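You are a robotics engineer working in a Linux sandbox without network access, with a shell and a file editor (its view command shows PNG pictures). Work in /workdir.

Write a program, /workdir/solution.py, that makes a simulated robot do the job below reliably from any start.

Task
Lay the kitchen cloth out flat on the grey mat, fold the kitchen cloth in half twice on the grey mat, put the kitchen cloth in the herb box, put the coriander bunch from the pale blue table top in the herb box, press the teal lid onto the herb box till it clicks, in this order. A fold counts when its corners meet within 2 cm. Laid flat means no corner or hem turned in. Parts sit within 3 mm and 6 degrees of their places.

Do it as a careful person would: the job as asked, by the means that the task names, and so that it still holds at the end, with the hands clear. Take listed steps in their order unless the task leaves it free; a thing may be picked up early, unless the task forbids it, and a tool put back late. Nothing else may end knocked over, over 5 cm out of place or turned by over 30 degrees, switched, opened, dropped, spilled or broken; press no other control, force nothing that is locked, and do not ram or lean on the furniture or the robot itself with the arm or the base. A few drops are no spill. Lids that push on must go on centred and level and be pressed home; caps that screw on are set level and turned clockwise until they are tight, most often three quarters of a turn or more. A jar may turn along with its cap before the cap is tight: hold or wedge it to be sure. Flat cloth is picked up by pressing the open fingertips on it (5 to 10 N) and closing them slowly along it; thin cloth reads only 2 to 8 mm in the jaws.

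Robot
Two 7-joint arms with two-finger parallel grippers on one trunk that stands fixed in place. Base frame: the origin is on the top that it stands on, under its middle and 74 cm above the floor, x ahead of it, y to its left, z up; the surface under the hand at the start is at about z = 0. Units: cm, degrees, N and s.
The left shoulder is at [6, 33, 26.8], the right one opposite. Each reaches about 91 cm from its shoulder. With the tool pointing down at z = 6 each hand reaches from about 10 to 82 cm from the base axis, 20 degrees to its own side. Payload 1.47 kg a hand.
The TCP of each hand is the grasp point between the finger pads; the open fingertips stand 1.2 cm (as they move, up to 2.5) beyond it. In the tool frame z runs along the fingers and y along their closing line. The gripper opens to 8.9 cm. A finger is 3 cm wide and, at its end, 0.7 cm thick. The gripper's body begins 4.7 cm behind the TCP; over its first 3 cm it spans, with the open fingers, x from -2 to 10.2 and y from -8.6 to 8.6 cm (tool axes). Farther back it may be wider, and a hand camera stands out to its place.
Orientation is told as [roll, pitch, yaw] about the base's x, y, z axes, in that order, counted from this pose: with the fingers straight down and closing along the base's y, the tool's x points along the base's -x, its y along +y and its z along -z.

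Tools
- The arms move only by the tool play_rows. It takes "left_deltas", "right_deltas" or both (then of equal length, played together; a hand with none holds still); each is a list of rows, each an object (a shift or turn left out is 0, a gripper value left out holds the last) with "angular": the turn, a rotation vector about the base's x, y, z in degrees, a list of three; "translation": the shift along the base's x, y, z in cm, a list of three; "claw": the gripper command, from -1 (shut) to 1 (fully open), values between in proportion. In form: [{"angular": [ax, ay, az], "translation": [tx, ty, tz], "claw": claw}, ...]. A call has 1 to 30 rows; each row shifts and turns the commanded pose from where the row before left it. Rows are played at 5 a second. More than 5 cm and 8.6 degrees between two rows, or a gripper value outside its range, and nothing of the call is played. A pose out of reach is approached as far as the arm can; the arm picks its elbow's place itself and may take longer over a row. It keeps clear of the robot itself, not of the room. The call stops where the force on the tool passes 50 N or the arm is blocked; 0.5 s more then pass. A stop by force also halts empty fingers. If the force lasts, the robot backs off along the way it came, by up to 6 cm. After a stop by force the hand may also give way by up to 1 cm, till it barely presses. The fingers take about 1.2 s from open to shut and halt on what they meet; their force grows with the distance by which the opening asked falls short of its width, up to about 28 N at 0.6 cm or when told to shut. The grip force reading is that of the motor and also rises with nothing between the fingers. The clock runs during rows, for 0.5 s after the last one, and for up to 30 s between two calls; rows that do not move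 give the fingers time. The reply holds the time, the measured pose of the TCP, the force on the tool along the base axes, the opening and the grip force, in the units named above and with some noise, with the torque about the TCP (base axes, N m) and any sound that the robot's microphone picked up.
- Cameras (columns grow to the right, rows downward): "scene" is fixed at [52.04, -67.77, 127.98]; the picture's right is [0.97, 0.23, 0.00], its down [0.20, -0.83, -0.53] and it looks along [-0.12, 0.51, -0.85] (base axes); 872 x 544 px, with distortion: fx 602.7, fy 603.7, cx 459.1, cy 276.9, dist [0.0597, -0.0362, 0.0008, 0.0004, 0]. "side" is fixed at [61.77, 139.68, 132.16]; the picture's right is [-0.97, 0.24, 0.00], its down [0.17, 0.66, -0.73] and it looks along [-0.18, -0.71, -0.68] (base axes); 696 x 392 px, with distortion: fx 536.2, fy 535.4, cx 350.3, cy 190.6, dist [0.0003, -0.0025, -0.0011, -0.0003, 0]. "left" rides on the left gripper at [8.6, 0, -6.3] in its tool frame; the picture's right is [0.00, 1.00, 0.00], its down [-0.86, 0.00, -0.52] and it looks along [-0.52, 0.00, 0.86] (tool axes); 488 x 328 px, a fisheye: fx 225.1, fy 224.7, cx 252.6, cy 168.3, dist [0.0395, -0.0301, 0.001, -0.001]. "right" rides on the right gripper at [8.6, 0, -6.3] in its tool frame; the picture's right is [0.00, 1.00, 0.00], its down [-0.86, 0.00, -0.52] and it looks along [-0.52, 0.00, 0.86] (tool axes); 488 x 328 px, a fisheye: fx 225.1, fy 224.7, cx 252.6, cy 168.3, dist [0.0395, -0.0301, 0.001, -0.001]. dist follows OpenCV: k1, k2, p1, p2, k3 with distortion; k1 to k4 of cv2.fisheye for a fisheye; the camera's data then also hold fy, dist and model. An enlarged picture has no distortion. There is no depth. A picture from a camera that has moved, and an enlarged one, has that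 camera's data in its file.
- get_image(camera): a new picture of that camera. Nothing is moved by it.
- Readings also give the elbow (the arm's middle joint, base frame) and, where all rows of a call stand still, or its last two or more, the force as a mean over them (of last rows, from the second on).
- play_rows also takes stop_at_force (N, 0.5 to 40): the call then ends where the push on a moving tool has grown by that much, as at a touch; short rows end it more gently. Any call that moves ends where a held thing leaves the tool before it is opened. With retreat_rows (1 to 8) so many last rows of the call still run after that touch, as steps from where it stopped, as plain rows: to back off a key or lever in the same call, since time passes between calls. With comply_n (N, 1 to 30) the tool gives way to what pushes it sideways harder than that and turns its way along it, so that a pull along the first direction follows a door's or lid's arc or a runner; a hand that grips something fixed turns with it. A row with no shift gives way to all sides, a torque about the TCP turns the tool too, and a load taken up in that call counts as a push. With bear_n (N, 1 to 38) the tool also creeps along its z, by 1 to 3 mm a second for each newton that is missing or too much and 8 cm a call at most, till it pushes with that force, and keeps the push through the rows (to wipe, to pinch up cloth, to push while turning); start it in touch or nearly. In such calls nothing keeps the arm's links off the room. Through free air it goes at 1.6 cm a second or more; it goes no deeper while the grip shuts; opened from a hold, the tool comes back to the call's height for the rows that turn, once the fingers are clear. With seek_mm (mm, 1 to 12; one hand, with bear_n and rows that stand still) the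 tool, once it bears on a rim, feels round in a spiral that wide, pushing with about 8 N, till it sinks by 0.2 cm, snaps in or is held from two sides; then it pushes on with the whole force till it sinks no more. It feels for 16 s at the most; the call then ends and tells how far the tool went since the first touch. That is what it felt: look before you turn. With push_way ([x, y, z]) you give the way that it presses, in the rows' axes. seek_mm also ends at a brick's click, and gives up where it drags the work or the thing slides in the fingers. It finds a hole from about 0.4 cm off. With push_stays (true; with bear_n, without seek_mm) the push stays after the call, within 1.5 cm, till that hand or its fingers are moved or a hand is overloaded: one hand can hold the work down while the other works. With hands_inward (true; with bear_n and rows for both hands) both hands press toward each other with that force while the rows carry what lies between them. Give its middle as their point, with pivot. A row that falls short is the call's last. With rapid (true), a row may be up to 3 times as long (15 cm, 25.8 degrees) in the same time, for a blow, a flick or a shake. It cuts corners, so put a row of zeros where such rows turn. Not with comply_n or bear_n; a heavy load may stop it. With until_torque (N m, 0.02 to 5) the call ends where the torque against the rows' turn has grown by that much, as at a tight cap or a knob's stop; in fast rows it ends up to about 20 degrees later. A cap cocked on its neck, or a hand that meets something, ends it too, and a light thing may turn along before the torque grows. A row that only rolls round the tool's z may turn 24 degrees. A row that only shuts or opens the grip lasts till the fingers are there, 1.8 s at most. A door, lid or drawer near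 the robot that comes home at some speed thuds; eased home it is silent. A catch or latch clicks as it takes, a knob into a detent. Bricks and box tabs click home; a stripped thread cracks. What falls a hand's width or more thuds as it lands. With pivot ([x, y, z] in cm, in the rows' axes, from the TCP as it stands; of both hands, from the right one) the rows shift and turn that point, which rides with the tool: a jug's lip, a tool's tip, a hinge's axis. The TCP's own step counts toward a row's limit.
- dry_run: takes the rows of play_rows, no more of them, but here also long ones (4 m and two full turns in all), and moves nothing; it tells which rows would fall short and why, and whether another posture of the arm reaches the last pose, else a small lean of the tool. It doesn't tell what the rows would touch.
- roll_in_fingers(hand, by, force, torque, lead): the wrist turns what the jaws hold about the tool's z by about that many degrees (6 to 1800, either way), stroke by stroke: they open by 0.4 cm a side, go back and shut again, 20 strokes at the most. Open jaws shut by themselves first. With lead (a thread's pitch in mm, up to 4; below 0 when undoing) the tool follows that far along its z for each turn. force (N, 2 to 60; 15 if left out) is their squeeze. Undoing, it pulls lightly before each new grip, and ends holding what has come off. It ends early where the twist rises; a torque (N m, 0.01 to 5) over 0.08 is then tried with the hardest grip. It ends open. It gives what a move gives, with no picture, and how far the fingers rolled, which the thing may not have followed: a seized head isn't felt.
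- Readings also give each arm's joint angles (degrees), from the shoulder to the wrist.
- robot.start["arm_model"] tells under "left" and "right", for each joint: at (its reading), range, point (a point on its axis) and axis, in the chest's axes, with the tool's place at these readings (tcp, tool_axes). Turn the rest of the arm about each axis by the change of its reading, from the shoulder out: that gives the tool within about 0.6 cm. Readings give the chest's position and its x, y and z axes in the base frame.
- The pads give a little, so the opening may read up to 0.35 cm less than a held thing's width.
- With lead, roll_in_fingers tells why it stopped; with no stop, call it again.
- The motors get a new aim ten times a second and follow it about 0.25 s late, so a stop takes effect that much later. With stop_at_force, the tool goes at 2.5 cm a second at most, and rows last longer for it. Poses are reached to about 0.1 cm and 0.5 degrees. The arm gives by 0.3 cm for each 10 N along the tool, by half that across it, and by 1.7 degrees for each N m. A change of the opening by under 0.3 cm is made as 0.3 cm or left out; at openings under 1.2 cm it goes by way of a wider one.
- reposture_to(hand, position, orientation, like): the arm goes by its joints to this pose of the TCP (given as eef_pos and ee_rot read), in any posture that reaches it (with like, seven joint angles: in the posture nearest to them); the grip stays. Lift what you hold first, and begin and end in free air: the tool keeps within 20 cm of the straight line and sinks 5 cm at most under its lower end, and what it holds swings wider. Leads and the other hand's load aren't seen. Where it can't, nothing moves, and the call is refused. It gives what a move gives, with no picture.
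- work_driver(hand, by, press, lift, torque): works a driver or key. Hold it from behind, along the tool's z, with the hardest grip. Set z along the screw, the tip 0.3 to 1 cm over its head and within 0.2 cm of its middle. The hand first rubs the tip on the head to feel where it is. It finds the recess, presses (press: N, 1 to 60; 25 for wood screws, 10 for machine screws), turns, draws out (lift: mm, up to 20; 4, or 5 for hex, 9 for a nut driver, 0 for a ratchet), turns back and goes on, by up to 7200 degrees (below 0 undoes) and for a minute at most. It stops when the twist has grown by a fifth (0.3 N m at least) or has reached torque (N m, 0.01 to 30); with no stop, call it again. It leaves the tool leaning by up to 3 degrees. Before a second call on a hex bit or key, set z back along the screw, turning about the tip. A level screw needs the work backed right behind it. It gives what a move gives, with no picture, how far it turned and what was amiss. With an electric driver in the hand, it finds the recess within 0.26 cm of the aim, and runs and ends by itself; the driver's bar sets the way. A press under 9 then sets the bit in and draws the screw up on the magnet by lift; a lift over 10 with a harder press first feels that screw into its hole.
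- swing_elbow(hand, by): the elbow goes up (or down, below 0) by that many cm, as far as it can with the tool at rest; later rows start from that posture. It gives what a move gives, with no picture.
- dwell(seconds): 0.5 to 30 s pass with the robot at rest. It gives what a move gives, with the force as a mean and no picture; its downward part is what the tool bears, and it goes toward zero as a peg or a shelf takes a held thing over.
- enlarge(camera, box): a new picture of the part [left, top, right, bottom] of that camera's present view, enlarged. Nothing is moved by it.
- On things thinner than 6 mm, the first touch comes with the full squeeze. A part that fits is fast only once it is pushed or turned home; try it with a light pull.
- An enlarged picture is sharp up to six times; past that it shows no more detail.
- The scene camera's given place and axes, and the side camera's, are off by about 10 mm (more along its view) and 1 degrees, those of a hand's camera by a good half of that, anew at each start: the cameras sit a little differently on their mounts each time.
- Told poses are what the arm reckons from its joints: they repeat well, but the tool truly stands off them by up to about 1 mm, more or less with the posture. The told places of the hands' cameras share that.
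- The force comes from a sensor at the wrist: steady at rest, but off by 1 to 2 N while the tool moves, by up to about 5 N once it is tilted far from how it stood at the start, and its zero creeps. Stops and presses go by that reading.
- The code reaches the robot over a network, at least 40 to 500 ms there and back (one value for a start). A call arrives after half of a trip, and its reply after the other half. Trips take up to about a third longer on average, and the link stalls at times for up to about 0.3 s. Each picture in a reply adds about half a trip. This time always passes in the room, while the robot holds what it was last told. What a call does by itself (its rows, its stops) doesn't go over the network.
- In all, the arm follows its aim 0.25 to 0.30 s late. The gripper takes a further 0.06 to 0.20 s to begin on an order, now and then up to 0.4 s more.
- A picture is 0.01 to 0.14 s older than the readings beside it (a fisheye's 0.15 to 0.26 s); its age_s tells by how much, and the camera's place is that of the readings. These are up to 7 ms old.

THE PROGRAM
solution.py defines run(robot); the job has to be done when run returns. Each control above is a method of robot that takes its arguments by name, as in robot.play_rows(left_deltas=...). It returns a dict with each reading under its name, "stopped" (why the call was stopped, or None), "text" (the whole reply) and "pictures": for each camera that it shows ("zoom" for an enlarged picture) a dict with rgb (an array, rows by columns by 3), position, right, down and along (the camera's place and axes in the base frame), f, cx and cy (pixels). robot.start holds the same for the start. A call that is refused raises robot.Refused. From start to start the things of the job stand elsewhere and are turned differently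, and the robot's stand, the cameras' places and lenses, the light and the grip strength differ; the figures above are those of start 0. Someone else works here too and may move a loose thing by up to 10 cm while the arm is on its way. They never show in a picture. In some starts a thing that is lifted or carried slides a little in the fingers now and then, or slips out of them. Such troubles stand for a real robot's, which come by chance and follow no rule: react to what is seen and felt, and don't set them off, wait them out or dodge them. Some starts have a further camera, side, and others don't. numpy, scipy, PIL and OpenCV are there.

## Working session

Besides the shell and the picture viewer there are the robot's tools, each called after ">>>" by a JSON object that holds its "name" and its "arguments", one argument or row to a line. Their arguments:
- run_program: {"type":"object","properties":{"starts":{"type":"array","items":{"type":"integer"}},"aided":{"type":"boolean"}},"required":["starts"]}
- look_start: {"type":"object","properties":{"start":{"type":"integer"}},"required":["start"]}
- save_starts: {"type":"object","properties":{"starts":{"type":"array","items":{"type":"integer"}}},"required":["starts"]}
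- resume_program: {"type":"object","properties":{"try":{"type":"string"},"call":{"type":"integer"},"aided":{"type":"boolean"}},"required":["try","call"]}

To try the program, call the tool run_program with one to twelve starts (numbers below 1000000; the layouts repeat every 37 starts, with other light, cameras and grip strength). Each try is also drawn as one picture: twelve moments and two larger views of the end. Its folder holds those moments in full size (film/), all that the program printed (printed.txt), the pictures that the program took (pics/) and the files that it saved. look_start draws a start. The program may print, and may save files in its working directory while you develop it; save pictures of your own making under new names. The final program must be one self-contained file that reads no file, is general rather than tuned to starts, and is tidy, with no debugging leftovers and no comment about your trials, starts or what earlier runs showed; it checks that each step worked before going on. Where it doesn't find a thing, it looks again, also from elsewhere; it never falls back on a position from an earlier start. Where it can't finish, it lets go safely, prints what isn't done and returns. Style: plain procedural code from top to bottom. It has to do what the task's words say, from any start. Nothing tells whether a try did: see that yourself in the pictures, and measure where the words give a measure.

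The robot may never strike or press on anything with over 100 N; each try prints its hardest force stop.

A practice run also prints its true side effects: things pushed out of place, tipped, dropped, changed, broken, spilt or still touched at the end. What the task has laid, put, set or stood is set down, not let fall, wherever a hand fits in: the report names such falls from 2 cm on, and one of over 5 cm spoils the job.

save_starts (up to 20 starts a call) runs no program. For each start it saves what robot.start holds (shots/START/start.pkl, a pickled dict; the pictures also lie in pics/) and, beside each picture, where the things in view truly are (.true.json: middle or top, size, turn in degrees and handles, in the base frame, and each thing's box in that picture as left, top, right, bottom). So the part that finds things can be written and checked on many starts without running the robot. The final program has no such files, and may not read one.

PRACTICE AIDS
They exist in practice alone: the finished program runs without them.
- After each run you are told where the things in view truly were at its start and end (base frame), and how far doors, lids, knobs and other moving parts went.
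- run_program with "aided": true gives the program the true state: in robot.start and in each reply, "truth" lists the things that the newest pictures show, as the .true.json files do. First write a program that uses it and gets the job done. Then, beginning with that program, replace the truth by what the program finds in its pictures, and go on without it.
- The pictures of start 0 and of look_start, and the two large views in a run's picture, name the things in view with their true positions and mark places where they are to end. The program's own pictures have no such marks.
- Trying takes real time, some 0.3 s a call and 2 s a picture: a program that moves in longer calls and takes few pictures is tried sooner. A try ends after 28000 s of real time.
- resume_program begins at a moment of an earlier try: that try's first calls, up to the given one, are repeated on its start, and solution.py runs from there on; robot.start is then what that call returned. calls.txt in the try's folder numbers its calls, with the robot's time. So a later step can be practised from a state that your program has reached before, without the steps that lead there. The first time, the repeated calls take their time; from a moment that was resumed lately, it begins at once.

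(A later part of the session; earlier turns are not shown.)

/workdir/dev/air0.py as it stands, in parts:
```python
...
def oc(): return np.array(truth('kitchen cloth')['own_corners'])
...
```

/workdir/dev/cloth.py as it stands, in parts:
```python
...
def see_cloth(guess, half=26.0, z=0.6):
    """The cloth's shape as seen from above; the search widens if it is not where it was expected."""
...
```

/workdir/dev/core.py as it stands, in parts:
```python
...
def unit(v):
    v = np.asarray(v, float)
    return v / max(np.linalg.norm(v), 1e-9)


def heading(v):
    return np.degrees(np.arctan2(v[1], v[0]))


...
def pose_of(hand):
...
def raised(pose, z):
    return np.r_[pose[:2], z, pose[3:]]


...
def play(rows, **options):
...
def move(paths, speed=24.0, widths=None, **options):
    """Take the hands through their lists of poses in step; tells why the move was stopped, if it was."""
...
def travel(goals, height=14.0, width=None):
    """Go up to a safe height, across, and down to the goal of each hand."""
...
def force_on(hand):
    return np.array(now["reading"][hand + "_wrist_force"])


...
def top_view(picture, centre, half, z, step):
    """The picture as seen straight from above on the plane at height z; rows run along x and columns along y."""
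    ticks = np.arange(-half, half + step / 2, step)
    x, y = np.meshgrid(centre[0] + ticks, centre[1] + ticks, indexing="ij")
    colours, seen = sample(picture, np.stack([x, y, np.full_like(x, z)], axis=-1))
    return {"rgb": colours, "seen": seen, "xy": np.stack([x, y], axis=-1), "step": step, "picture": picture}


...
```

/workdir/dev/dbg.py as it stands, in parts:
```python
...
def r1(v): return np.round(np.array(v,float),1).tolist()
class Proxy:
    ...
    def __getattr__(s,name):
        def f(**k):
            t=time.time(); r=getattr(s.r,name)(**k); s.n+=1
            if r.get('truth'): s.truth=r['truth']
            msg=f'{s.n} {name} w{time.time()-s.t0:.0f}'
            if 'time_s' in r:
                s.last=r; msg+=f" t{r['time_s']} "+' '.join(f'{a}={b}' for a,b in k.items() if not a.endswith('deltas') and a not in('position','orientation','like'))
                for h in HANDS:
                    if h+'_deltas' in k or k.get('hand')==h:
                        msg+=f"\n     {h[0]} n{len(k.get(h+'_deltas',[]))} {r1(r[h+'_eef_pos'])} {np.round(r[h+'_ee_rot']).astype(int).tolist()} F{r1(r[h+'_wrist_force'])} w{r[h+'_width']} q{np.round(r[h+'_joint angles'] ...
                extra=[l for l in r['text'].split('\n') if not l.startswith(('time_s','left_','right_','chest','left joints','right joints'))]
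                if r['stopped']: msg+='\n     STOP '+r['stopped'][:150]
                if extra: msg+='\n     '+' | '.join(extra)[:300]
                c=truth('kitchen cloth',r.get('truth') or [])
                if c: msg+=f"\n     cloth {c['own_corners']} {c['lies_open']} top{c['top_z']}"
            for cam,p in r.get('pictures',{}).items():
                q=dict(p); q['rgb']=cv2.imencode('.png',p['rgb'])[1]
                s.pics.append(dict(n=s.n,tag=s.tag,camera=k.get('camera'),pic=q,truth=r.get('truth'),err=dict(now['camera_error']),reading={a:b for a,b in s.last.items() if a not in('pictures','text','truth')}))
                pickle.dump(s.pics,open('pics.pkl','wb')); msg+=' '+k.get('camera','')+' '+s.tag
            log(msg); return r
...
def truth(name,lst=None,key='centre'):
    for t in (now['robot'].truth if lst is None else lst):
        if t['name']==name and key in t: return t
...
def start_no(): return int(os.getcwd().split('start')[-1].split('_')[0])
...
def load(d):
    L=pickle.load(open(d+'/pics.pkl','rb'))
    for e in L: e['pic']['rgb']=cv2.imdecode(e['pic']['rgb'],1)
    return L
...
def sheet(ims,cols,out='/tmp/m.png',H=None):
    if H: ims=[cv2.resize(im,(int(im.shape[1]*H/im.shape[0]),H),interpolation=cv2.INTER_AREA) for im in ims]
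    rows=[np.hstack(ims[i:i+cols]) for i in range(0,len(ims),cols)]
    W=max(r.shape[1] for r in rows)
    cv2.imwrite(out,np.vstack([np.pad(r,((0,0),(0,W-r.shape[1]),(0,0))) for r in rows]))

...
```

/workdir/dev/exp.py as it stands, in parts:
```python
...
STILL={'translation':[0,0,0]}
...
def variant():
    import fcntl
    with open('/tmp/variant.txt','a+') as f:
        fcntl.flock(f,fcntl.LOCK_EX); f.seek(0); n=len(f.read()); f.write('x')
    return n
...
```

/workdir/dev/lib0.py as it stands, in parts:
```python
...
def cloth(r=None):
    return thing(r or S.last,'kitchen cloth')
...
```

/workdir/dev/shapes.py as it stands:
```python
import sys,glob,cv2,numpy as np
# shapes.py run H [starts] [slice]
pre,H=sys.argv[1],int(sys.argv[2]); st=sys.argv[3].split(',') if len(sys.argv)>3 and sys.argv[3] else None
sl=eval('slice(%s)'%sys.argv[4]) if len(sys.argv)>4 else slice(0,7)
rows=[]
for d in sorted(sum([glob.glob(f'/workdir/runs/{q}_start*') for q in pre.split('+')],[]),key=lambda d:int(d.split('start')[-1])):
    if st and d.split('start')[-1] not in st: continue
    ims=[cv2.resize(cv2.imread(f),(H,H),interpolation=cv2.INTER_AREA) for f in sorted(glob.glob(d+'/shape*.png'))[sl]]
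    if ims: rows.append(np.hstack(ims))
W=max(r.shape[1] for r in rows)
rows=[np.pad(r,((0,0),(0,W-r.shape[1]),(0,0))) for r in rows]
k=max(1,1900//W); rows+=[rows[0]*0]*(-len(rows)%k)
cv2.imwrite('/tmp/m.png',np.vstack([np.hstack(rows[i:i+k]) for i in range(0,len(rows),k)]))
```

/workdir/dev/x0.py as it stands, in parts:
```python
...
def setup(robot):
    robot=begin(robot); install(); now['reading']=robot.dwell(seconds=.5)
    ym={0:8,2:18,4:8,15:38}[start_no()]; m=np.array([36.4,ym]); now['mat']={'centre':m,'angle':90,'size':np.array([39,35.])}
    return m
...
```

>>> {"name": "resume_program", "arguments": {
  "try": "049_start0",
  "call": 68,
  "aided": true
}}

```text
start 0: the program ran to its end; ended at 154 s after 16 calls; force stops 0; side effects: none; picture: runs/055_start0/film.png
truly, at the start (base frame, cm): kitchen cloth middle [22.4, 43.4, 2.2], its own corners [[18.7, 34.4, 0.1], [26.0, 35.6, 0.1], [20.3, 49.4, 0.1], [11.0, 45.9, 0.1]], 24% lying open; grey mat top [36.4, 8.0, 0.3], turned -90.0 degrees; herb box top [46.2, -27.1, 0.4], turned -82.0 degrees; coriander bunch middle [10.9, -16.0, 1.7], turned -116.0 degrees; herb box middle [46.2, -27.1, 3.5], turned -82.0 degrees; herb box lid middle [55.4, 43.7, 1.8], turned 127.0 degrees; rack post middle [40.4, -45.0, 10.1], turned -90.0 degrees; rack post middle [34.4, -45.0, 10.1], turned -90.0 degrees; rack post middle [28.4, -45.0, 10.1], turned -90.0 degrees
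truly, at the end (base frame, cm): kitchen cloth middle [36.6, 7.1, 1.3], its own corners [[43.0, -8.3, 0.4], [27.8, -6.9, 0.4], [28.2, 24.0, 1.6], [44.3, 20.5, 0.4]], 68% lying open; grey mat top [36.4, 8.0, 0.3], turned -90.0 degrees; herb box top [46.2, -27.1, 0.4], turned -82.0 degrees; coriander bunch middle [10.9, -16.0, 1.7], turned -116.0 degrees; herb box middle [46.2, -27.1, 3.5], turned -82.0 degrees; herb box lid middle [55.4, 43.7, 1.8], turned 127.0 degrees; rack post middle [34.4, -45.0, 10.1], turned -90.0 degrees; rack post middle [40.4, -45.0, 10.1], turned -90.0 degrees; rack post middle [28.4, -45.0, 10.1], turned -90.0 degrees; rack post middle [22.4, -45.0, 10.1], turned -90.0 degrees; post holder middle [31.4, -45.0, 1.8], turned -90.0 degrees; yellow basket middle [33.4, -59.5, 3.1], turned 0.0 degrees
lift None 0.25 [0.15, 0.25] [36.7, 6.4, 3.3, -127.2, 0.0, 0.0] {'left': -270, 'right': np.float64(-95.32084675641588)} 32.2
27.178207193306832 [[54.1, -7.0, 4.6], [53.8, -7.9, 24.6], [55.4, 24.5, 25.4], [51.7, 20.5, 11.0]]
par 4.0 0.68 4.8 [[43.0, -8.3, 0.4], [27.8, -6.9, 0.4], [28.2, 24.0, 1.6], [44.3, 20.5, 0.4]]
```

>>> {"name": "resume_program", "arguments": {
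  "try": "050_start2",
  "call": 68,
  "aided": true
}}

```text
start 2: the program crashed; ended at 142 s after 7 calls; force stops 0; side effects: hb cloth is still touched; picture: runs/056_start2/film.png
truly, at the start (base frame, cm): kitchen cloth middle [22.8, 50.1, 2.0], its own corners [[19.9, 41.9, 0.1], [29.1, 44.3, 0.1], [22.7, 57.7, 2.6], [11.8, 46.4, 0.1]], 27% lying open; grey mat top [36.4, 18.0, 0.3], turned -90.0 degrees; herb box top [40.3, -17.1, 0.4], turned -103.0 degrees; coriander bunch middle [16.9, -13.6, 1.7], turned 44.0 degrees; herb box middle [40.3, -17.1, 3.5], turned -103.0 degrees; herb box lid middle [54.2, 47.3, 1.8], turned 146.0 degrees
truly, at the end (base frame, cm): kitchen cloth middle [47.3, 21.5, 1.0], its own corners [[50.5, 0.9, 0.4], [37.7, 14.9, 1.1], [50.1, 42.2, 5.6], [35.4, 26.2, 0.4]], 50% lying open; grey mat top [36.4, 18.0, 0.3], turned -90.0 degrees; herb box top [40.3, -17.1, 0.4], turned -103.0 degrees; coriander bunch middle [16.9, -13.6, 1.7], turned 44.0 degrees; herb box middle [40.3, -17.1, 3.5], turned -103.0 degrees; herb box lid middle [54.2, 47.3, 1.8], turned 146.0 degrees
Traceback (most recent call last):
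  File "solution.py", line 5, in run
    lay_ab(m,['bis','par'][v//3],4.0)
    ~~~~~~^^^^^^^^^^^^^^^^^^^^^^^^^^^
  File "/workdir/dev/x0.py", line 25, in lay_ab
    print('lift',move(through(st),speed=15),w,[width_of(h) for h in HANDS],r1(g),yaws,L)
                 ~~~~^^^^^^^^^^^^^^^^^^^^^^
  File "/workdir/dev/core.py", line 138, in move
    raise Trouble("the arms are in each other's way")
core.Trouble: the arms are in each other's way
```

>>> {"name": "resume_program", "arguments": {
  "try": "051_start4",
  "call": 68,
  "aided": true
}}

```text
start 4: the program ran to its end; ended at 153 s after 18 calls; force stops 0; side effects: none; picture: runs/057_start4/film.png
truly, at the start (base frame, cm): kitchen cloth middle [23.2, 41.8, 1.7], its own corners [[16.8, 34.8, 0.1], [25.2, 31.7, 0.1], [29.5, 47.7, 0.1], [17.4, 52.8, 0.2]], 32% lying open; grey mat top [36.4, 8.0, 0.3], turned -90.0 degrees; herb box top [47.1, -27.7, 0.4], turned 24.0 degrees; coriander bunch middle [10.6, -13.5, 1.7], turned -72.0 degrees; herb box middle [47.1, -27.7, 3.5], turned 24.0 degrees; herb box lid middle [54.4, 41.9, 1.8], turned -167.0 degrees
truly, at the end (base frame, cm): kitchen cloth middle [35.5, 7.0, 0.8], its own corners [[47.5, -9.0, 0.4], [28.8, -7.7, 0.4], [29.5, 23.1, 0.6], [43.2, 19.5, 0.5]], 77% lying open; grey mat top [36.4, 8.0, 0.3], turned -90.0 degrees; herb box top [47.1, -27.7, 0.4], turned 24.0 degrees; coriander bunch middle [10.6, -13.5, 1.7], turned -72.0 degrees; herb box middle [47.1, -27.7, 3.5], turned 24.0 degrees; herb box lid middle [54.4, 41.9, 1.8], turned -167.0 degrees; rack post middle [34.4, -45.0, 10.1], turned -90.0 degrees; rack post middle [40.4, -45.0, 10.1], turned -90.0 degrees; rack post middle [28.4, -45.0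, 10.1], turned -90.0 degrees; rack post middle [22.4, -45.0, 10.1], turned -90.0 degrees; post holder middle [31.4, -45.0, 1.8], turned -90.0 degrees; yellow basket middle [33.4, -59.5, 3.1], turned 0.0 degrees
lift None 0.24 [0.24, 0.24] [36.4, 5.9, 3.2, -127.5, 0.0, 0.0] {'left': -270, 'right': np.float64(-94.78951847894905)} 32.2
29.72615850518551 [[57.0, -8.8, 4.7], [53.6, -9.1, 24.7], [55.4, 23.2, 24.4], [52.5, 20.8, 7.9]]
par 4.0 0.77 2.9 [[47.5, -9.0, 0.4], [28.8, -7.7, 0.4], [29.5, 23.1, 0.6], [43.2, 19.5, 0.5]]
```

```bash
cd /workdir; cat > dev/ls.py <<'EOF'
import sys,glob,os,cv2,numpy as np
# ls.py N H cols [index]: last shape picture of the last N runs (in run order)
nums=sorted({os.path.basename(d)[:3] for d in glob.glob('/workdir/runs/*')})[-int(sys.argv[1]):]; H,cols=int(sys.argv[2]),int(sys.argv[3])
sl=eval('slice(%s)'%sys.argv[4]) if len(sys.argv)>4 else slice(-1,None)
ims=[cv2.resize(cv2.imread(f),(H,H),interpolation=cv2.INTER_AREA) for n in nums for d in sorted(glob.glob(f'/workdir/runs/{n}_*'),key=lambda d:int(d.split('start')[-1])) for f in sorted(glob.glob(d+'/shape*.png'))[sl]]
ims+=[ims[0]*0]*(-len(ims)%cols)
cv2.imwrite('/tmp/m.png',np.vstack([np.hstack(ims[i:i+cols]) for i in range(0,len(ims),cols)]))
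EOF
python dev/ls.py 6 440 3
```

```text
(no output)
```

View /tmp/m.png

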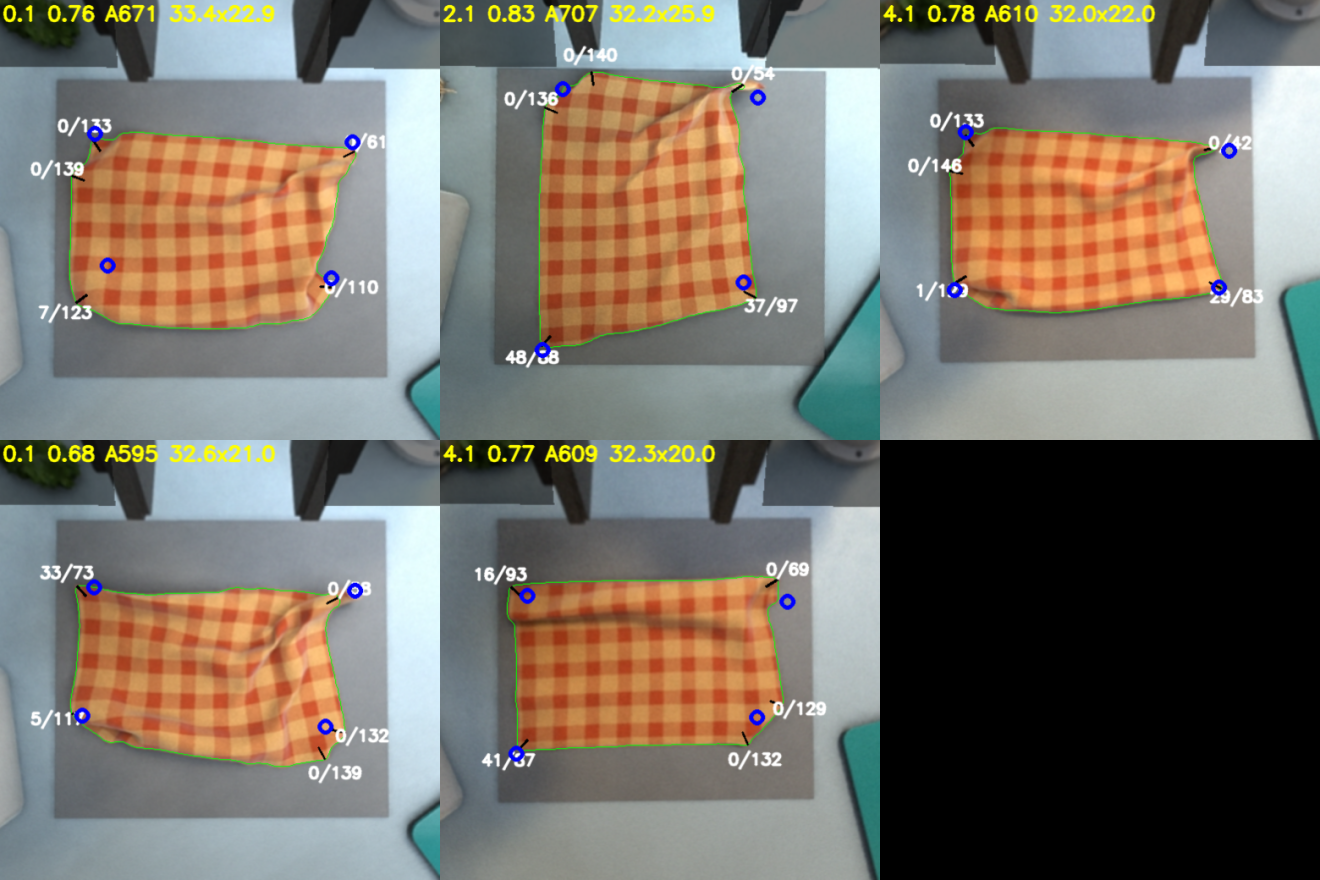

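```bash
cd /workdir; cat > dev/zoomc.py <<'EOF'
import sys; sys.path.insert(0,'/workdir/dev')
from dbg import *
import glob
# zoomc.py runs(+) half H cols which(corner picker expr)
ims=[]
for q in sys.argv[1].split('+'):
  for d in sorted(glob.glob(f'/workdir/runs/{q}_start*')):
    e=load(d)[-1]; c=np.array(truth('kitchen cloth',e['truth'])['own_corners']); half=float(sys.argv[2]); H=int(sys.argv[3])
    for w in sys.argv[5].split(';'):
        p=c[np.argmax(c[:,:2]@eval(w))]; p=p[:2]+unit(c.mean(0)[:2]-p[:2])*half*.6
        v=top_view(e['pic'],p,half,0.8,2*half/H); im=np.ascontiguousarray(np.clip(v['rgb'],0,255).astype(np.uint8)[:H,:H,::-1])
        cv2.putText(im,os.path.basename(d),(3,14),0,.5,(0,255,255),1); ims.append(im)
sheet(ims,int(sys.argv[4]))
EOF
python dev/zoomc.py 052+053+054+057 8 400 4 "[-1,1];[-1,-1]"
```

```text
(no output)
```

View /tmp/m.png

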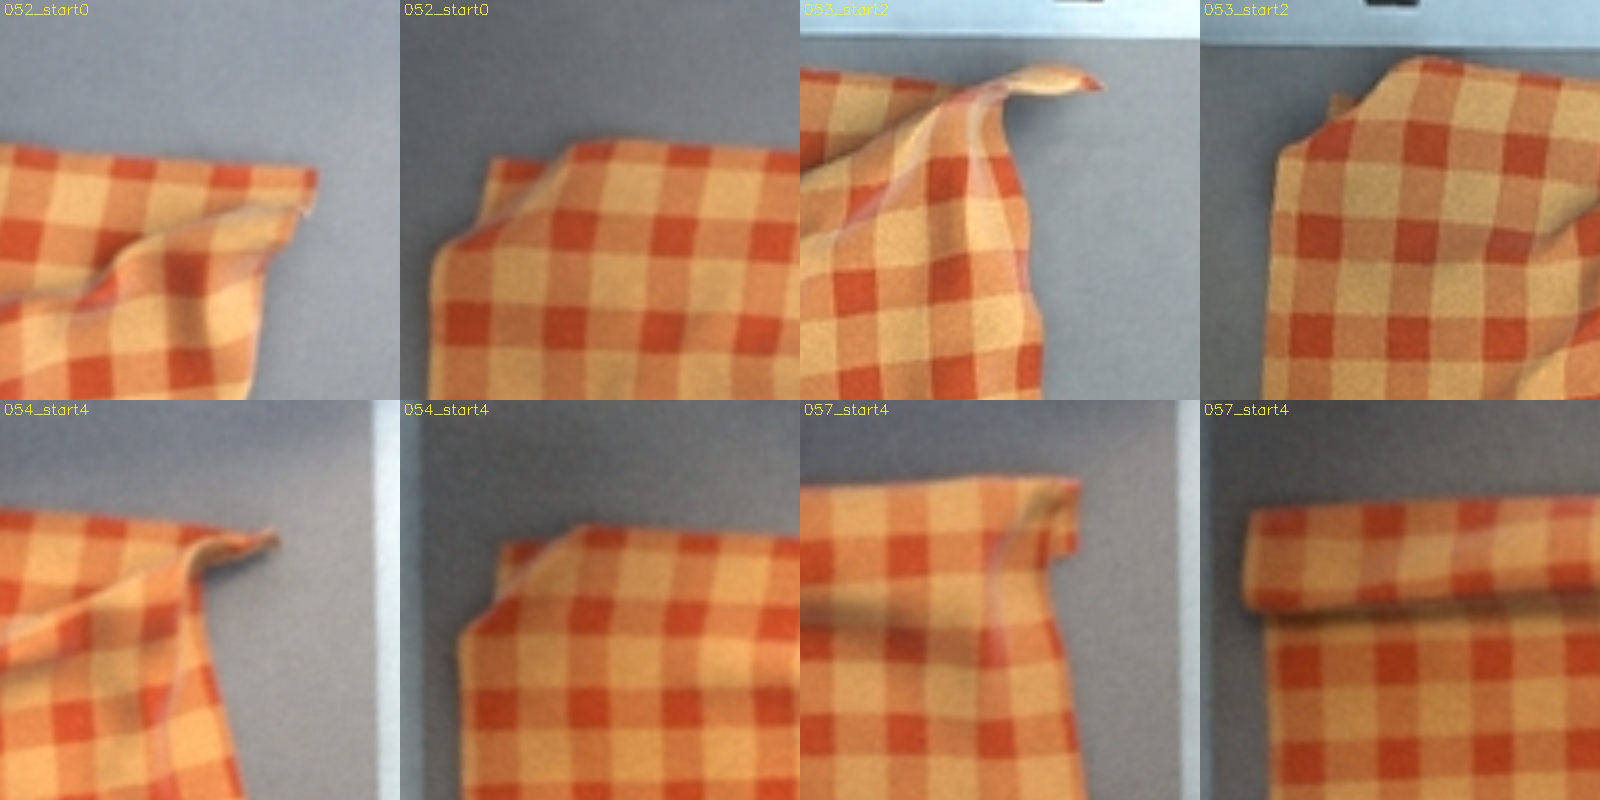

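```bash
cd /workdir; python - <<'EOF'
import sys; sys.path.insert(0,'/workdir/dev')
from dbg import *
import glob,json
ims=[]
for d in sorted(glob.glob('/workdir/runs/044_start*')):
    L=[e for e in load(d)]
    for e in L[8:10]:
        T=truth('kitchen cloth',e['truth'] or [])
        if T and T['lies_open']<.45 and abs(T['centre'][0]-25)<10:
            v=top_view(e['pic'],T['centre'],15,1.2,30/380); im=np.ascontiguousarray(np.clip(v['rgb'],0,255).astype(np.uint8)[:380,:380,::-1])
            for k,p in enumerate(T['own_corners']):
                q=(np.array(p[:2])-v['xy'][0,0])/v['step']; cv2.circle(im,(int(q[1]),int(q[0])),6,(255,0,0),2); cv2.putText(im,'%d %.1f'%(k,p[2]),(int(q[1])+6,int(q[0])),0,.5,(255,255,255),2)
            cv2.putText(im,os.path.basename(d),(3,14),0,.5,(0,255,255),1); ims.append(im); break
sheet(ims,5)
for n in range(37):
    for f in glob.glob(f'/workdir/shots/{n}/pics/*scene*.true.json'):
        for t in json.load(open(f)) if isinstance(json.load(open(f)),list) else json.load(open(f)).get('things',[]):
            if t['name']=='kitchen cloth': c=np.array(t['own_corners']); print(n,c[:,2].tolist(),r1(np.linalg.norm(c-np.roll(c,-1,0),axis=1)),t['lies_open'],t['top_z'],end=' | ')
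EOF
```

```text
0 [0.1, 0.1, 0.1, 0.1] [7.4, 14.9, 9.9, 13.8] 0.24 6.4 | 1 [0.1, 1.5, 1.1, 0.1] [11.2, 16.0, 14.1, 11.6] 0.25 7.3 | 2 [0.1, 0.1, 2.6, 0.1] [9.5, 15.1, 15.9, 9.3] 0.27 6.8 | 3 [0.7, 0.1, 0.4, 0.1] [9.2, 15.9, 18.8, 9.9] 0.27 6.2 | 4 [0.1, 0.1, 0.1, 0.2] [9.0, 16.6, 13.1, 18.0] 0.32 4.6 | 5 [0.3, 0.1, 0.2, 0.3] [9.9, 16.4, 11.6, 9.7] 0.26 4.9 | 6 [0.4, 0.1, 0.1, 0.1] [8.8, 17.1, 15.0, 9.7] 0.25 6.9 | 7 [0.1, 0.1, 0.3, 0.1] [7.9, 15.6, 11.3, 10.8] 0.25 6.6 | 8 [0.1, 0.1, 3.6, 0.1] [7.7, 13.9, 15.4, 9.3] 0.26 5.9 | 9 [0.2, 0.1, 0.1, 1.7] [9.2, 14.4, 14.9, 13.6] 0.26 5.8 | 10 [0.1, 0.1, 0.3, 1.2] [6.7, 15.1, 13.5, 16.9] 0.25 6.1 | 11 [0.1, 0.1, 3.1, 0.1] [8.5, 15.6, 12.6, 12.4] 0.24 5.9 | 12 [0.5, 0.1, 3.9, 0.1] [9.8, 13.7, 14.4, 9.5] 0.25 7.5 | 13 [0.4, 0.1, 0.1, 0.1] [8.0, 15.4, 12.7, 15.9] 0.24 7.1 | 14 [0.1, 0.2, 0.4, 0.1] [8.7, 18.0, 15.2, 13.2] 0.24 5.8 | 15 [0.1, 0.1, 2.8, 0.1] [8.3, 13.5, 13.3, 13.7] 0.27 6.7 | 16 [0.3, 0.1, 0.1, 0.1] [8.9, 16.1, 15.4, 10.7] 0.25 7.1 | 17 [0.5, 0.1, 0.1, 0.7] [6.6, 14.8, 11.5, 19.5] 0.23 6.7 | 18 [0.1, 0.1, 0.3, 0.1] [7.9, 14.8, 16.5, 9.7] 0.27 5.0 | 19 [0.1, 0.1, 0.1, 1.2] [9.6, 17.6, 10.9, 18.9] 0.3 5.9 | 20 [0.1, 0.1, 4.6, 0.1] [7.6, 13.2, 15.4, 11.2] 0.27 6.0 | 21 [0.1, 0.1, 0.3, 0.1] [7.7, 14.9, 15.5, 13.4] 0.26 4.5 | 22 [1.0, 0.4, 0.9, 0.1] [11.1, 13.5, 16.0, 7.0] 0.26 7.5 | 23 [0.1, 0.1, 0.1, 0.1] [7.8, 16.6, 14.7, 11.6] 0.27 7.2 | 24 [0.3, 0.1, 0.2, 0.1] [7.3, 16.7, 11.6, 12.9] 0.26 5.8 | 25 [0.1, 0.1, 0.3, 0.1] [6.0, 18.2, 7.3, 15.3] 0.24 5.3 | 26 [0.8, 0.1, 0.1, 0.1] [10.6, 15.0, 13.8, 7.8] 0.24 7.1 | 27 [0.2, 0.1, 0.6, 0.3] [7.3, 17.4, 14.6, 9.4] 0.25 6.4 | 28 [1.0, 0.1, 0.3, 1.4] [7.7, 15.8, 13.4, 19.8] 0.25 5.7 | 29 [0.1, 0.1, 0.1, 0.8] [8.3, 16.7, 12.5, 17.9] 0.27 6.4 | 30 [0.1, 0.1, 0.2, 0.1] [10.2, 15.6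, 12.5, 12.7] 0.25 6.4 | 31 [0.4, 0.1, 2.2, 0.1] [7.0, 14.4, 12.7, 15.4] 0.23 6.9 | 32 [0.1, 0.1, 0.1, 0.1] [8.4, 14.5, 15.6, 15.1] 0.25 5.5 | 33 [0.4, 0.1, 0.3, 0.1] [8.3, 14.7, 12.5, 11.5] 0.24 7.8 | 34 [1.2, 0.1, 0.3, 2.3] [8.6, 16.2, 14.3, 18.0] 0.28 6.0 | 35 [0.1, 0.1, 0.4, 0.1] [9.6, 17.5, 15.5, 11.4] 0.27 6.7 | 36 [0.1, 0.1, 0.1, 0.1] [7.8, 14.3, 15.2, 11.7] 0.25 5.8 | 
```

View /tmp/m.png

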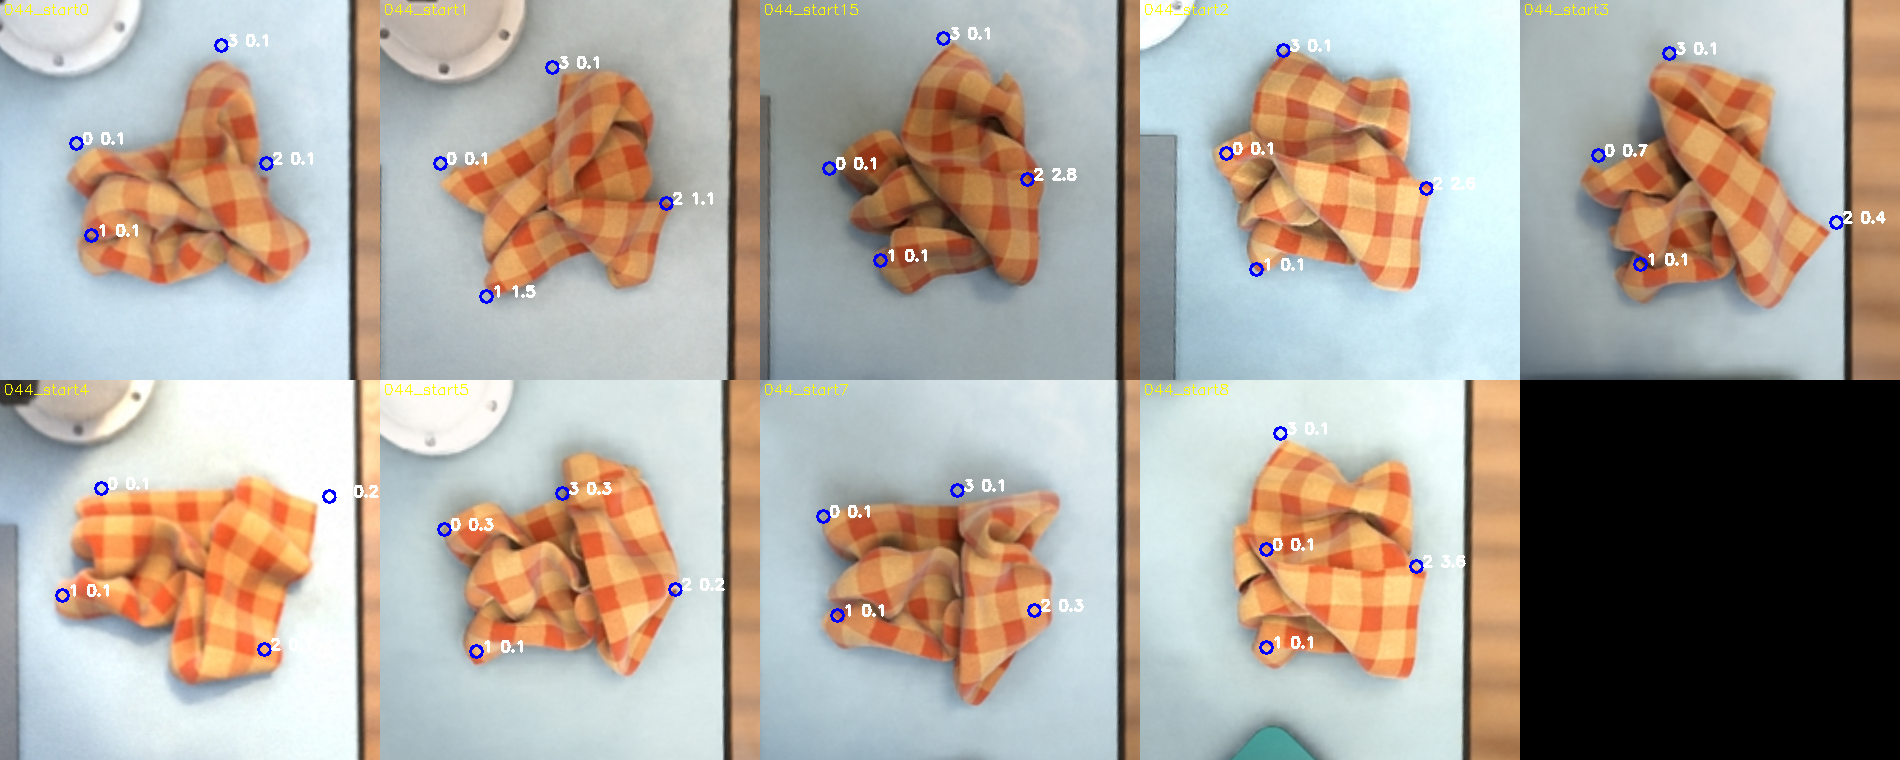

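```bash
cd /workdir; cat >> dev/x0.py <<'EOF'
def sweep(a,b,force=4,width=0,yaw=None,speed=1.2):
    g={}
    for h in a:
        d=np.subtract(b[h],a[h]); y=(heading(d)+90 if width==0 else heading(d)) if yaw is None else yaw[h]
        g[h]=aim(h,a[h],3.3 if width<3 else 2.9,y,period=180 if yaw is None else 360)
    travel({h:raised(p,7) for h,p in g.items()},width=width,height=9); move({h:[p] for h,p in g.items()},speed=10)
    n=int(max(np.linalg.norm(np.subtract(b[h],a[h])) for h in a)/speed)+1
    play({h:[STILL]*3 for h in a},bear_n=force)
    play({h:[{'translation':[*(np.subtract(b[h],a[h])/n),0]}]*n for h in a},bear_n=force)
    f=[r1(force_on(h)) for h in a]
    move({h:[raised(pose_of(h),9)] for h in a}); log('sweep',f)
def state(m,name=''):
    cloth.see_cloth(m); print(name,tr()['lies_open'],tr()['top_z'],end='; ')
EOF
cat > solution.py <<'EOF'
import sys; sys.path.insert(0,'/workdir/dev')
from x0 import *
def run(robot):
    m=setup(robot); v=variant(); c=oc(); x0=np.sort(c[:,0])[1]; y0=c[:,1].mean(); W=32.2 if start_no()!=2 else 25
    for dx in (3.5,9,15):
        sweep({'left':[x0+dx,y0+7],'right':[x0+dx,y0-7]},{'left':[x0+dx,y0+W/2+2],'right':[x0+dx,y0-W/2-2]},[4,8,4,8][v],yaw={'left':-180,'right':-180})
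    state(m,'y')
    x1=x0+(57.2-W)/2-1; H=57.2-W
    for dy in (-W/2+4,0,W/2-4):
        sweep({'left':[x1+7,y0+dy],'right':[x1-7,y0+dy]},{'left':[x1+H/2+2,y0+dy],'right':[x1-H/2-2,y0+dy]},[4,8,4,8][v],yaw={'left':-270,'right':-90})
    state(m,'x')
EOF
rm -f /tmp/variant.txt; for d in runs/05[2-7]*; do echo $d $(tail -1 $d/calls.txt | cut -c1-30); done
```

```text
runs/052_start0 84 154.9 s enlarge
runs/053_start2 85 160.9 s enlarge
runs/054_start4 84 152.2 s enlarge
runs/055_start0 84 153.8 s enlarge
runs/056_start2 75 142.0 s play_rows
runs/057_start4 86 152.8 s enlarge
```

>>> {"name": "resume_program", "arguments": {
  "try": "054_start4",
  "call": 84,
  "aided": true
}}

```text
start 4: the program crashed; ended at 182 s after 20 calls; force stops 0; side effects: none; picture: runs/058_start4/film.png
truly, at the start (base frame, cm): kitchen cloth middle [23.2, 41.8, 1.7], its own corners [[16.8, 34.8, 0.1], [25.2, 31.7, 0.1], [29.5, 47.7, 0.1], [17.4, 52.8, 0.2]], 32% lying open; grey mat top [36.4, 8.0, 0.3], turned -90.0 degrees; herb box top [47.1, -27.7, 0.4], turned 24.0 degrees; coriander bunch middle [10.6, -13.5, 1.7], turned -72.0 degrees; herb box middle [47.1, -27.7, 3.5], turned 24.0 degrees; herb box lid middle [54.4, 41.9, 1.8], turned -167.0 degrees
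truly, at the end (base frame, cm): kitchen cloth middle [36.6, 7.3, 0.5], its own corners [[50.9, -5.0, 0.4], [26.9, -9.9, 0.9], [23.8, 21.1, 1.0], [45.9, 25.7, 0.4]], 91% lying open; grey mat top [36.4, 8.0, 0.3], turned -90.0 degrees; herb box top [47.1, -27.7, 0.4], turned 24.0 degrees; coriander bunch middle [10.6, -13.5, 1.7], turned -72.0 degrees; herb box middle [47.1, -27.7, 3.5], turned 24.0 degrees; herb box lid middle [54.4, 41.9, 1.8], turned -167.0 degrees; rack post middle [34.4, -45.0, 10.1], turned -90.0 degrees; rack post middle [40.4, -45.0, 10.1], turned -90.0 degrees; rack post middle [28.4, -45.0, 10.1], turned -90.0 degrees; rack post middle [22.4, -45.0, 10.1], turned -90.0 degrees; post holder middle [31.4, -45.0, 1.8], turned -90.0 degrees; yellow basket middle [33.4, -59.5, 3.1], turned 0.0 degrees
y 0.91 2.6; Traceback (most recent call last):
  File "<frozen runpy>", line 203, in _run_module_as_main
  File "<frozen runpy>", line 88, in _run_code
  File "solution.py", line 10, in run
    sweep({'left':[x1+7,y0+dy],'right':[x1-7,y0+dy]},{'left':[x1+H/2+2,y0+dy],'right':[x1-H/2-2,y0+dy]},[4,8,4,8][v],yaw={'left':-270,'right':-90})
    ~~~~~^^^^^^^^^^^^^^^^^^^^^^^^^^^^^^^^^^^^^^^^^^^^^^^^^^^^^^^^^^^^^^^^^^^^^^^^^^^^^^^^^^^^^^^^^^^^^^^^^^^^^^^^^^^^^^^^^^^^^^^^^^^^^^^^^^^^^^^^^^
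  File "/workdir/dev/x0.py", line 37, in sweep
    travel({h:raised(p,7) for h,p in g.items()},width=width,height=9); move({h:[p] for h,p in g.items()},speed=10)
    ~~~~~~^^^^^^^^^^^^^^^^^^^^^^^^^^^^^^^^^^^^^^^^^^^^^^^^^^^^^^^^^^^
  File "/workdir/dev/core.py", line 158, in travel
    return move(paths, widths=None if width is None else dict.fromkeys(goals, width))
  File "/workdir/dev/core.py", line 138, in move
    raise Trouble("the arms are in each other's way")
core.Trouble: the arms are in each other's way
```

>>> {"name": "resume_program", "arguments": {
  "try": "054_start4",
  "call": 84,
  "aided": true
}}

```text
start 4: the program crashed; ended at 185 s after 20 calls; force stops 0; side effects: none; picture: runs/059_start4/film.png
truly, at the start (base frame, cm): kitchen cloth middle [23.2, 41.8, 1.7], its own corners [[16.8, 34.8, 0.1], [25.2, 31.7, 0.1], [29.5, 47.7, 0.1], [17.4, 52.8, 0.2]], 32% lying open; grey mat top [36.4, 8.0, 0.3], turned -90.0 degrees; herb box top [47.1, -27.7, 0.4], turned 24.0 degrees; coriander bunch middle [10.6, -13.5, 1.7], turned -72.0 degrees; herb box middle [47.1, -27.7, 3.5], turned 24.0 degrees; herb box lid middle [54.4, 41.9, 1.8], turned -167.0 degrees
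truly, at the end (base frame, cm): kitchen cloth middle [37.2, 3.7, 0.5], its own corners [[50.8, -10.6, 0.4], [26.2, -12.1, 0.9], [24.5, 19.0, 0.9], [48.6, 20.4, 0.4]], 94% lying open; grey mat top [36.4, 8.0, 0.3], turned -90.0 degrees; herb box top [47.1, -27.7, 0.4], turned 24.0 degrees; coriander bunch middle [10.6, -13.5, 1.7], turned -72.0 degrees; herb box middle [47.1, -27.7, 3.5], turned 24.0 degrees; herb box lid middle [54.4, 41.9, 1.8], turned -167.0 degrees; rack post middle [34.4, -45.0, 10.1], turned -90.0 degrees; rack post middle [40.4, -45.0, 10.1], turned -90.0 degrees; rack post middle [28.4, -45.0, 10.1], turned -90.0 degrees; rack post middle [22.4, -45.0, 10.1], turned -90.0 degrees; post holder middle [31.4, -45.0, 1.8], turned -90.0 degrees; yellow basket middle [33.4, -59.5, 3.1], turned 0.0 degrees
y 0.94 1.9; Traceback (most recent call last):
  File "<frozen runpy>", line 203, in _run_module_as_main
  File "<frozen runpy>", line 88, in _run_code
  File "solution.py", line 10, in run
    sweep({'left':[x1+7,y0+dy],'right':[x1-7,y0+dy]},{'left':[x1+H/2+2,y0+dy],'right':[x1-H/2-2,y0+dy]},[4,8,4,8][v],yaw={'left':-270,'right':-90})
    ~~~~~^^^^^^^^^^^^^^^^^^^^^^^^^^^^^^^^^^^^^^^^^^^^^^^^^^^^^^^^^^^^^^^^^^^^^^^^^^^^^^^^^^^^^^^^^^^^^^^^^^^^^^^^^^^^^^^^^^^^^^^^^^^^^^^^^^^^^^^^^^
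  File "/workdir/dev/x0.py", line 37, in sweep
    travel({h:raised(p,7) for h,p in g.items()},width=width,height=9); move({h:[p] for h,p in g.items()},speed=10)
    ~~~~~~^^^^^^^^^^^^^^^^^^^^^^^^^^^^^^^^^^^^^^^^^^^^^^^^^^^^^^^^^^^
  File "/workdir/dev/core.py", line 158, in travel
    return move(paths, widths=None if width is None else dict.fromkeys(goals, width))
  File "/workdir/dev/core.py", line 138, in move
    raise Trouble("the arms are in each other's way")
core.Trouble: the arms are in each other's way
```

```bash
cd /workdir; python dev/ls.py 2 520 2; grep -a sweep runs/058*/log.txt runs/059*/log.txt | cut -c1-100
```

```text
runs/058_start4/log.txt:sweep [[-0.6, -0.4, -0.2], [-0.2, 1.6, 5.0]]
runs/058_start4/log.txt:sweep [[-0.4, -0.5, 0.3], [0.4, 1.4, 4.2]]
runs/058_start4/log.txt:sweep [[0.3, -0.9, 3.0], [-0.5, 1.0, 2.0]]
runs/059_start4/log.txt:sweep [[0.0, -2.3, 2.9], [0.0, 3.3, 10.5]]
runs/059_start4/log.txt:sweep [[-0.7, -7.4, 9.9], [0.4, 6.0, 9.4]]
runs/059_start4/log.txt:sweep [[-0.4, -5.4, 8.7], [0.1, 6.4, 9.1]]
```

View /tmp/m.png

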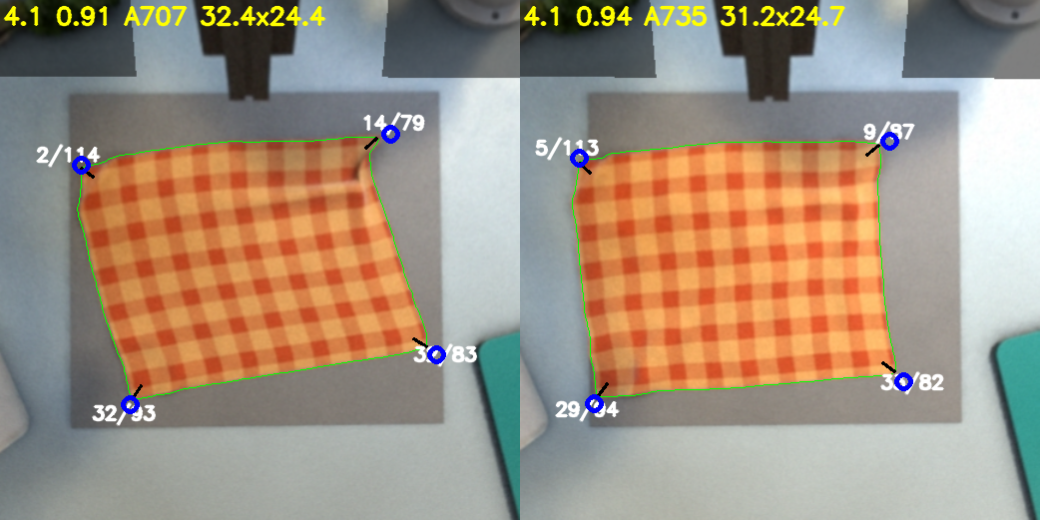

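```bash
cd /workdir; python dev/shapes.py 044 265 0,1,2,3,4,5 0,7; cat runs/044*/printed.txt | cut -c1-200
```

```text
0.5 5.5
0.33 5.4 [0. 4. 3. 2.]
25 p1 T3 33 p1 T1 36 L12 p2 (0.44 0.61 24.9) 53 L12 p2 (0.55 0.76 LOST) 35 L12 p2 (0.36 0.91 LOST) 25 p1 T3 36 t 211.5 calls 87
0.45 3.3
0.41 4.6 [2. 2. 3. 2.]
25 p1 T1 41 p1 T2 39 L12 p2 (0.27 0.35 LOST) 30 p1 T3 47 L02 p2 (0.43 0.31 37.7) 50 L03 p2 (1.01 0.39 31.0) 43 t 206.9 calls 100
0.5 3.3
0.34 4.8 [1. 4. 4. 2.]
27 p1 T3 38 L13 p2 (0.52 0.44 LOST) 47 L12 p2 (0.40 0.40 27.0) 82 L12 p2 (0.29 0.36 25.5) 77 L12 p2 (0.64 0.36 25.7) 79 L02 p2 (0.40 0.48 LOST) 37 t 212.6 calls 91
0.4 5.5
0.82 3.2 [2. 4. 2. 3.]
27 p1 T1 31 L13 p2 (0.40 0.61 LOST) 26 L03 p2 (0.19 0.35 26.3) 78 L12 p2 (0.35 0.24 25.5) 47 L12 p2 (0.35 0.29 24.8) 89 L03 p2 (0.29 0.96 26.1) 86 t 196.8 calls 89
0.5 3.3
0.52 3.1 [3. 1. 3. 2.]
27 p1 T1 33 p1 T2 36 p1 T2 31 L02 p2 (0.49 0.43 LOST) 35 L03 p2 (0.35 0.84 31.0) 56 L03 p2 (2.73 2.81 31.0) 55 t 238.5 calls 101
0.45 5.5
0.34 5.7 [0. 1. 2. 2.]
31 p1 T3 31 p1 T1 27 p1 T2 17 p1 14 p1 T2 19 p1 T3 36 t 209.4 calls 81
0.4 3.3
0.55 2.9 [0. 5. 3. 2.]
27 p1 T1 37 L12 p2 (0.37 0.59 23.5) 54 L12 p2 (0.33 0.52 24.8) 62 L12 p2 (0.33 0.55 LOST) 26 p1 T3 55 L13 p2 (0.67 0.30 35.7) 57 t 226.9 calls 91
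0.45 3.3
0.37 5.3 [1. 5. 4. 1.]
25 p1 T1 43 L12 p2 (0.32 0.57 24.7) 53 L12 p2 (0.27 0.76 25.4) 57 L03 p2 (0.43 0.59 LOST) 48 L12 p2 (0.35 0.57 25.6) 60 L12 p2 (0.41 1.11 LOST) 41 t 217.6 calls 87
0.4 5.5
0.8 4.0 [2. 3. 3. 1.]
26 p1 T1 23 p1 T0 22 p1 T2 36 L12 p2 (0.72 0.36 25.4) 70 L03 p2 (0.28 0.44 LOST) 62 L12 p2 (0.28 0.32 25.8) 83 t 183.5 calls 83
```

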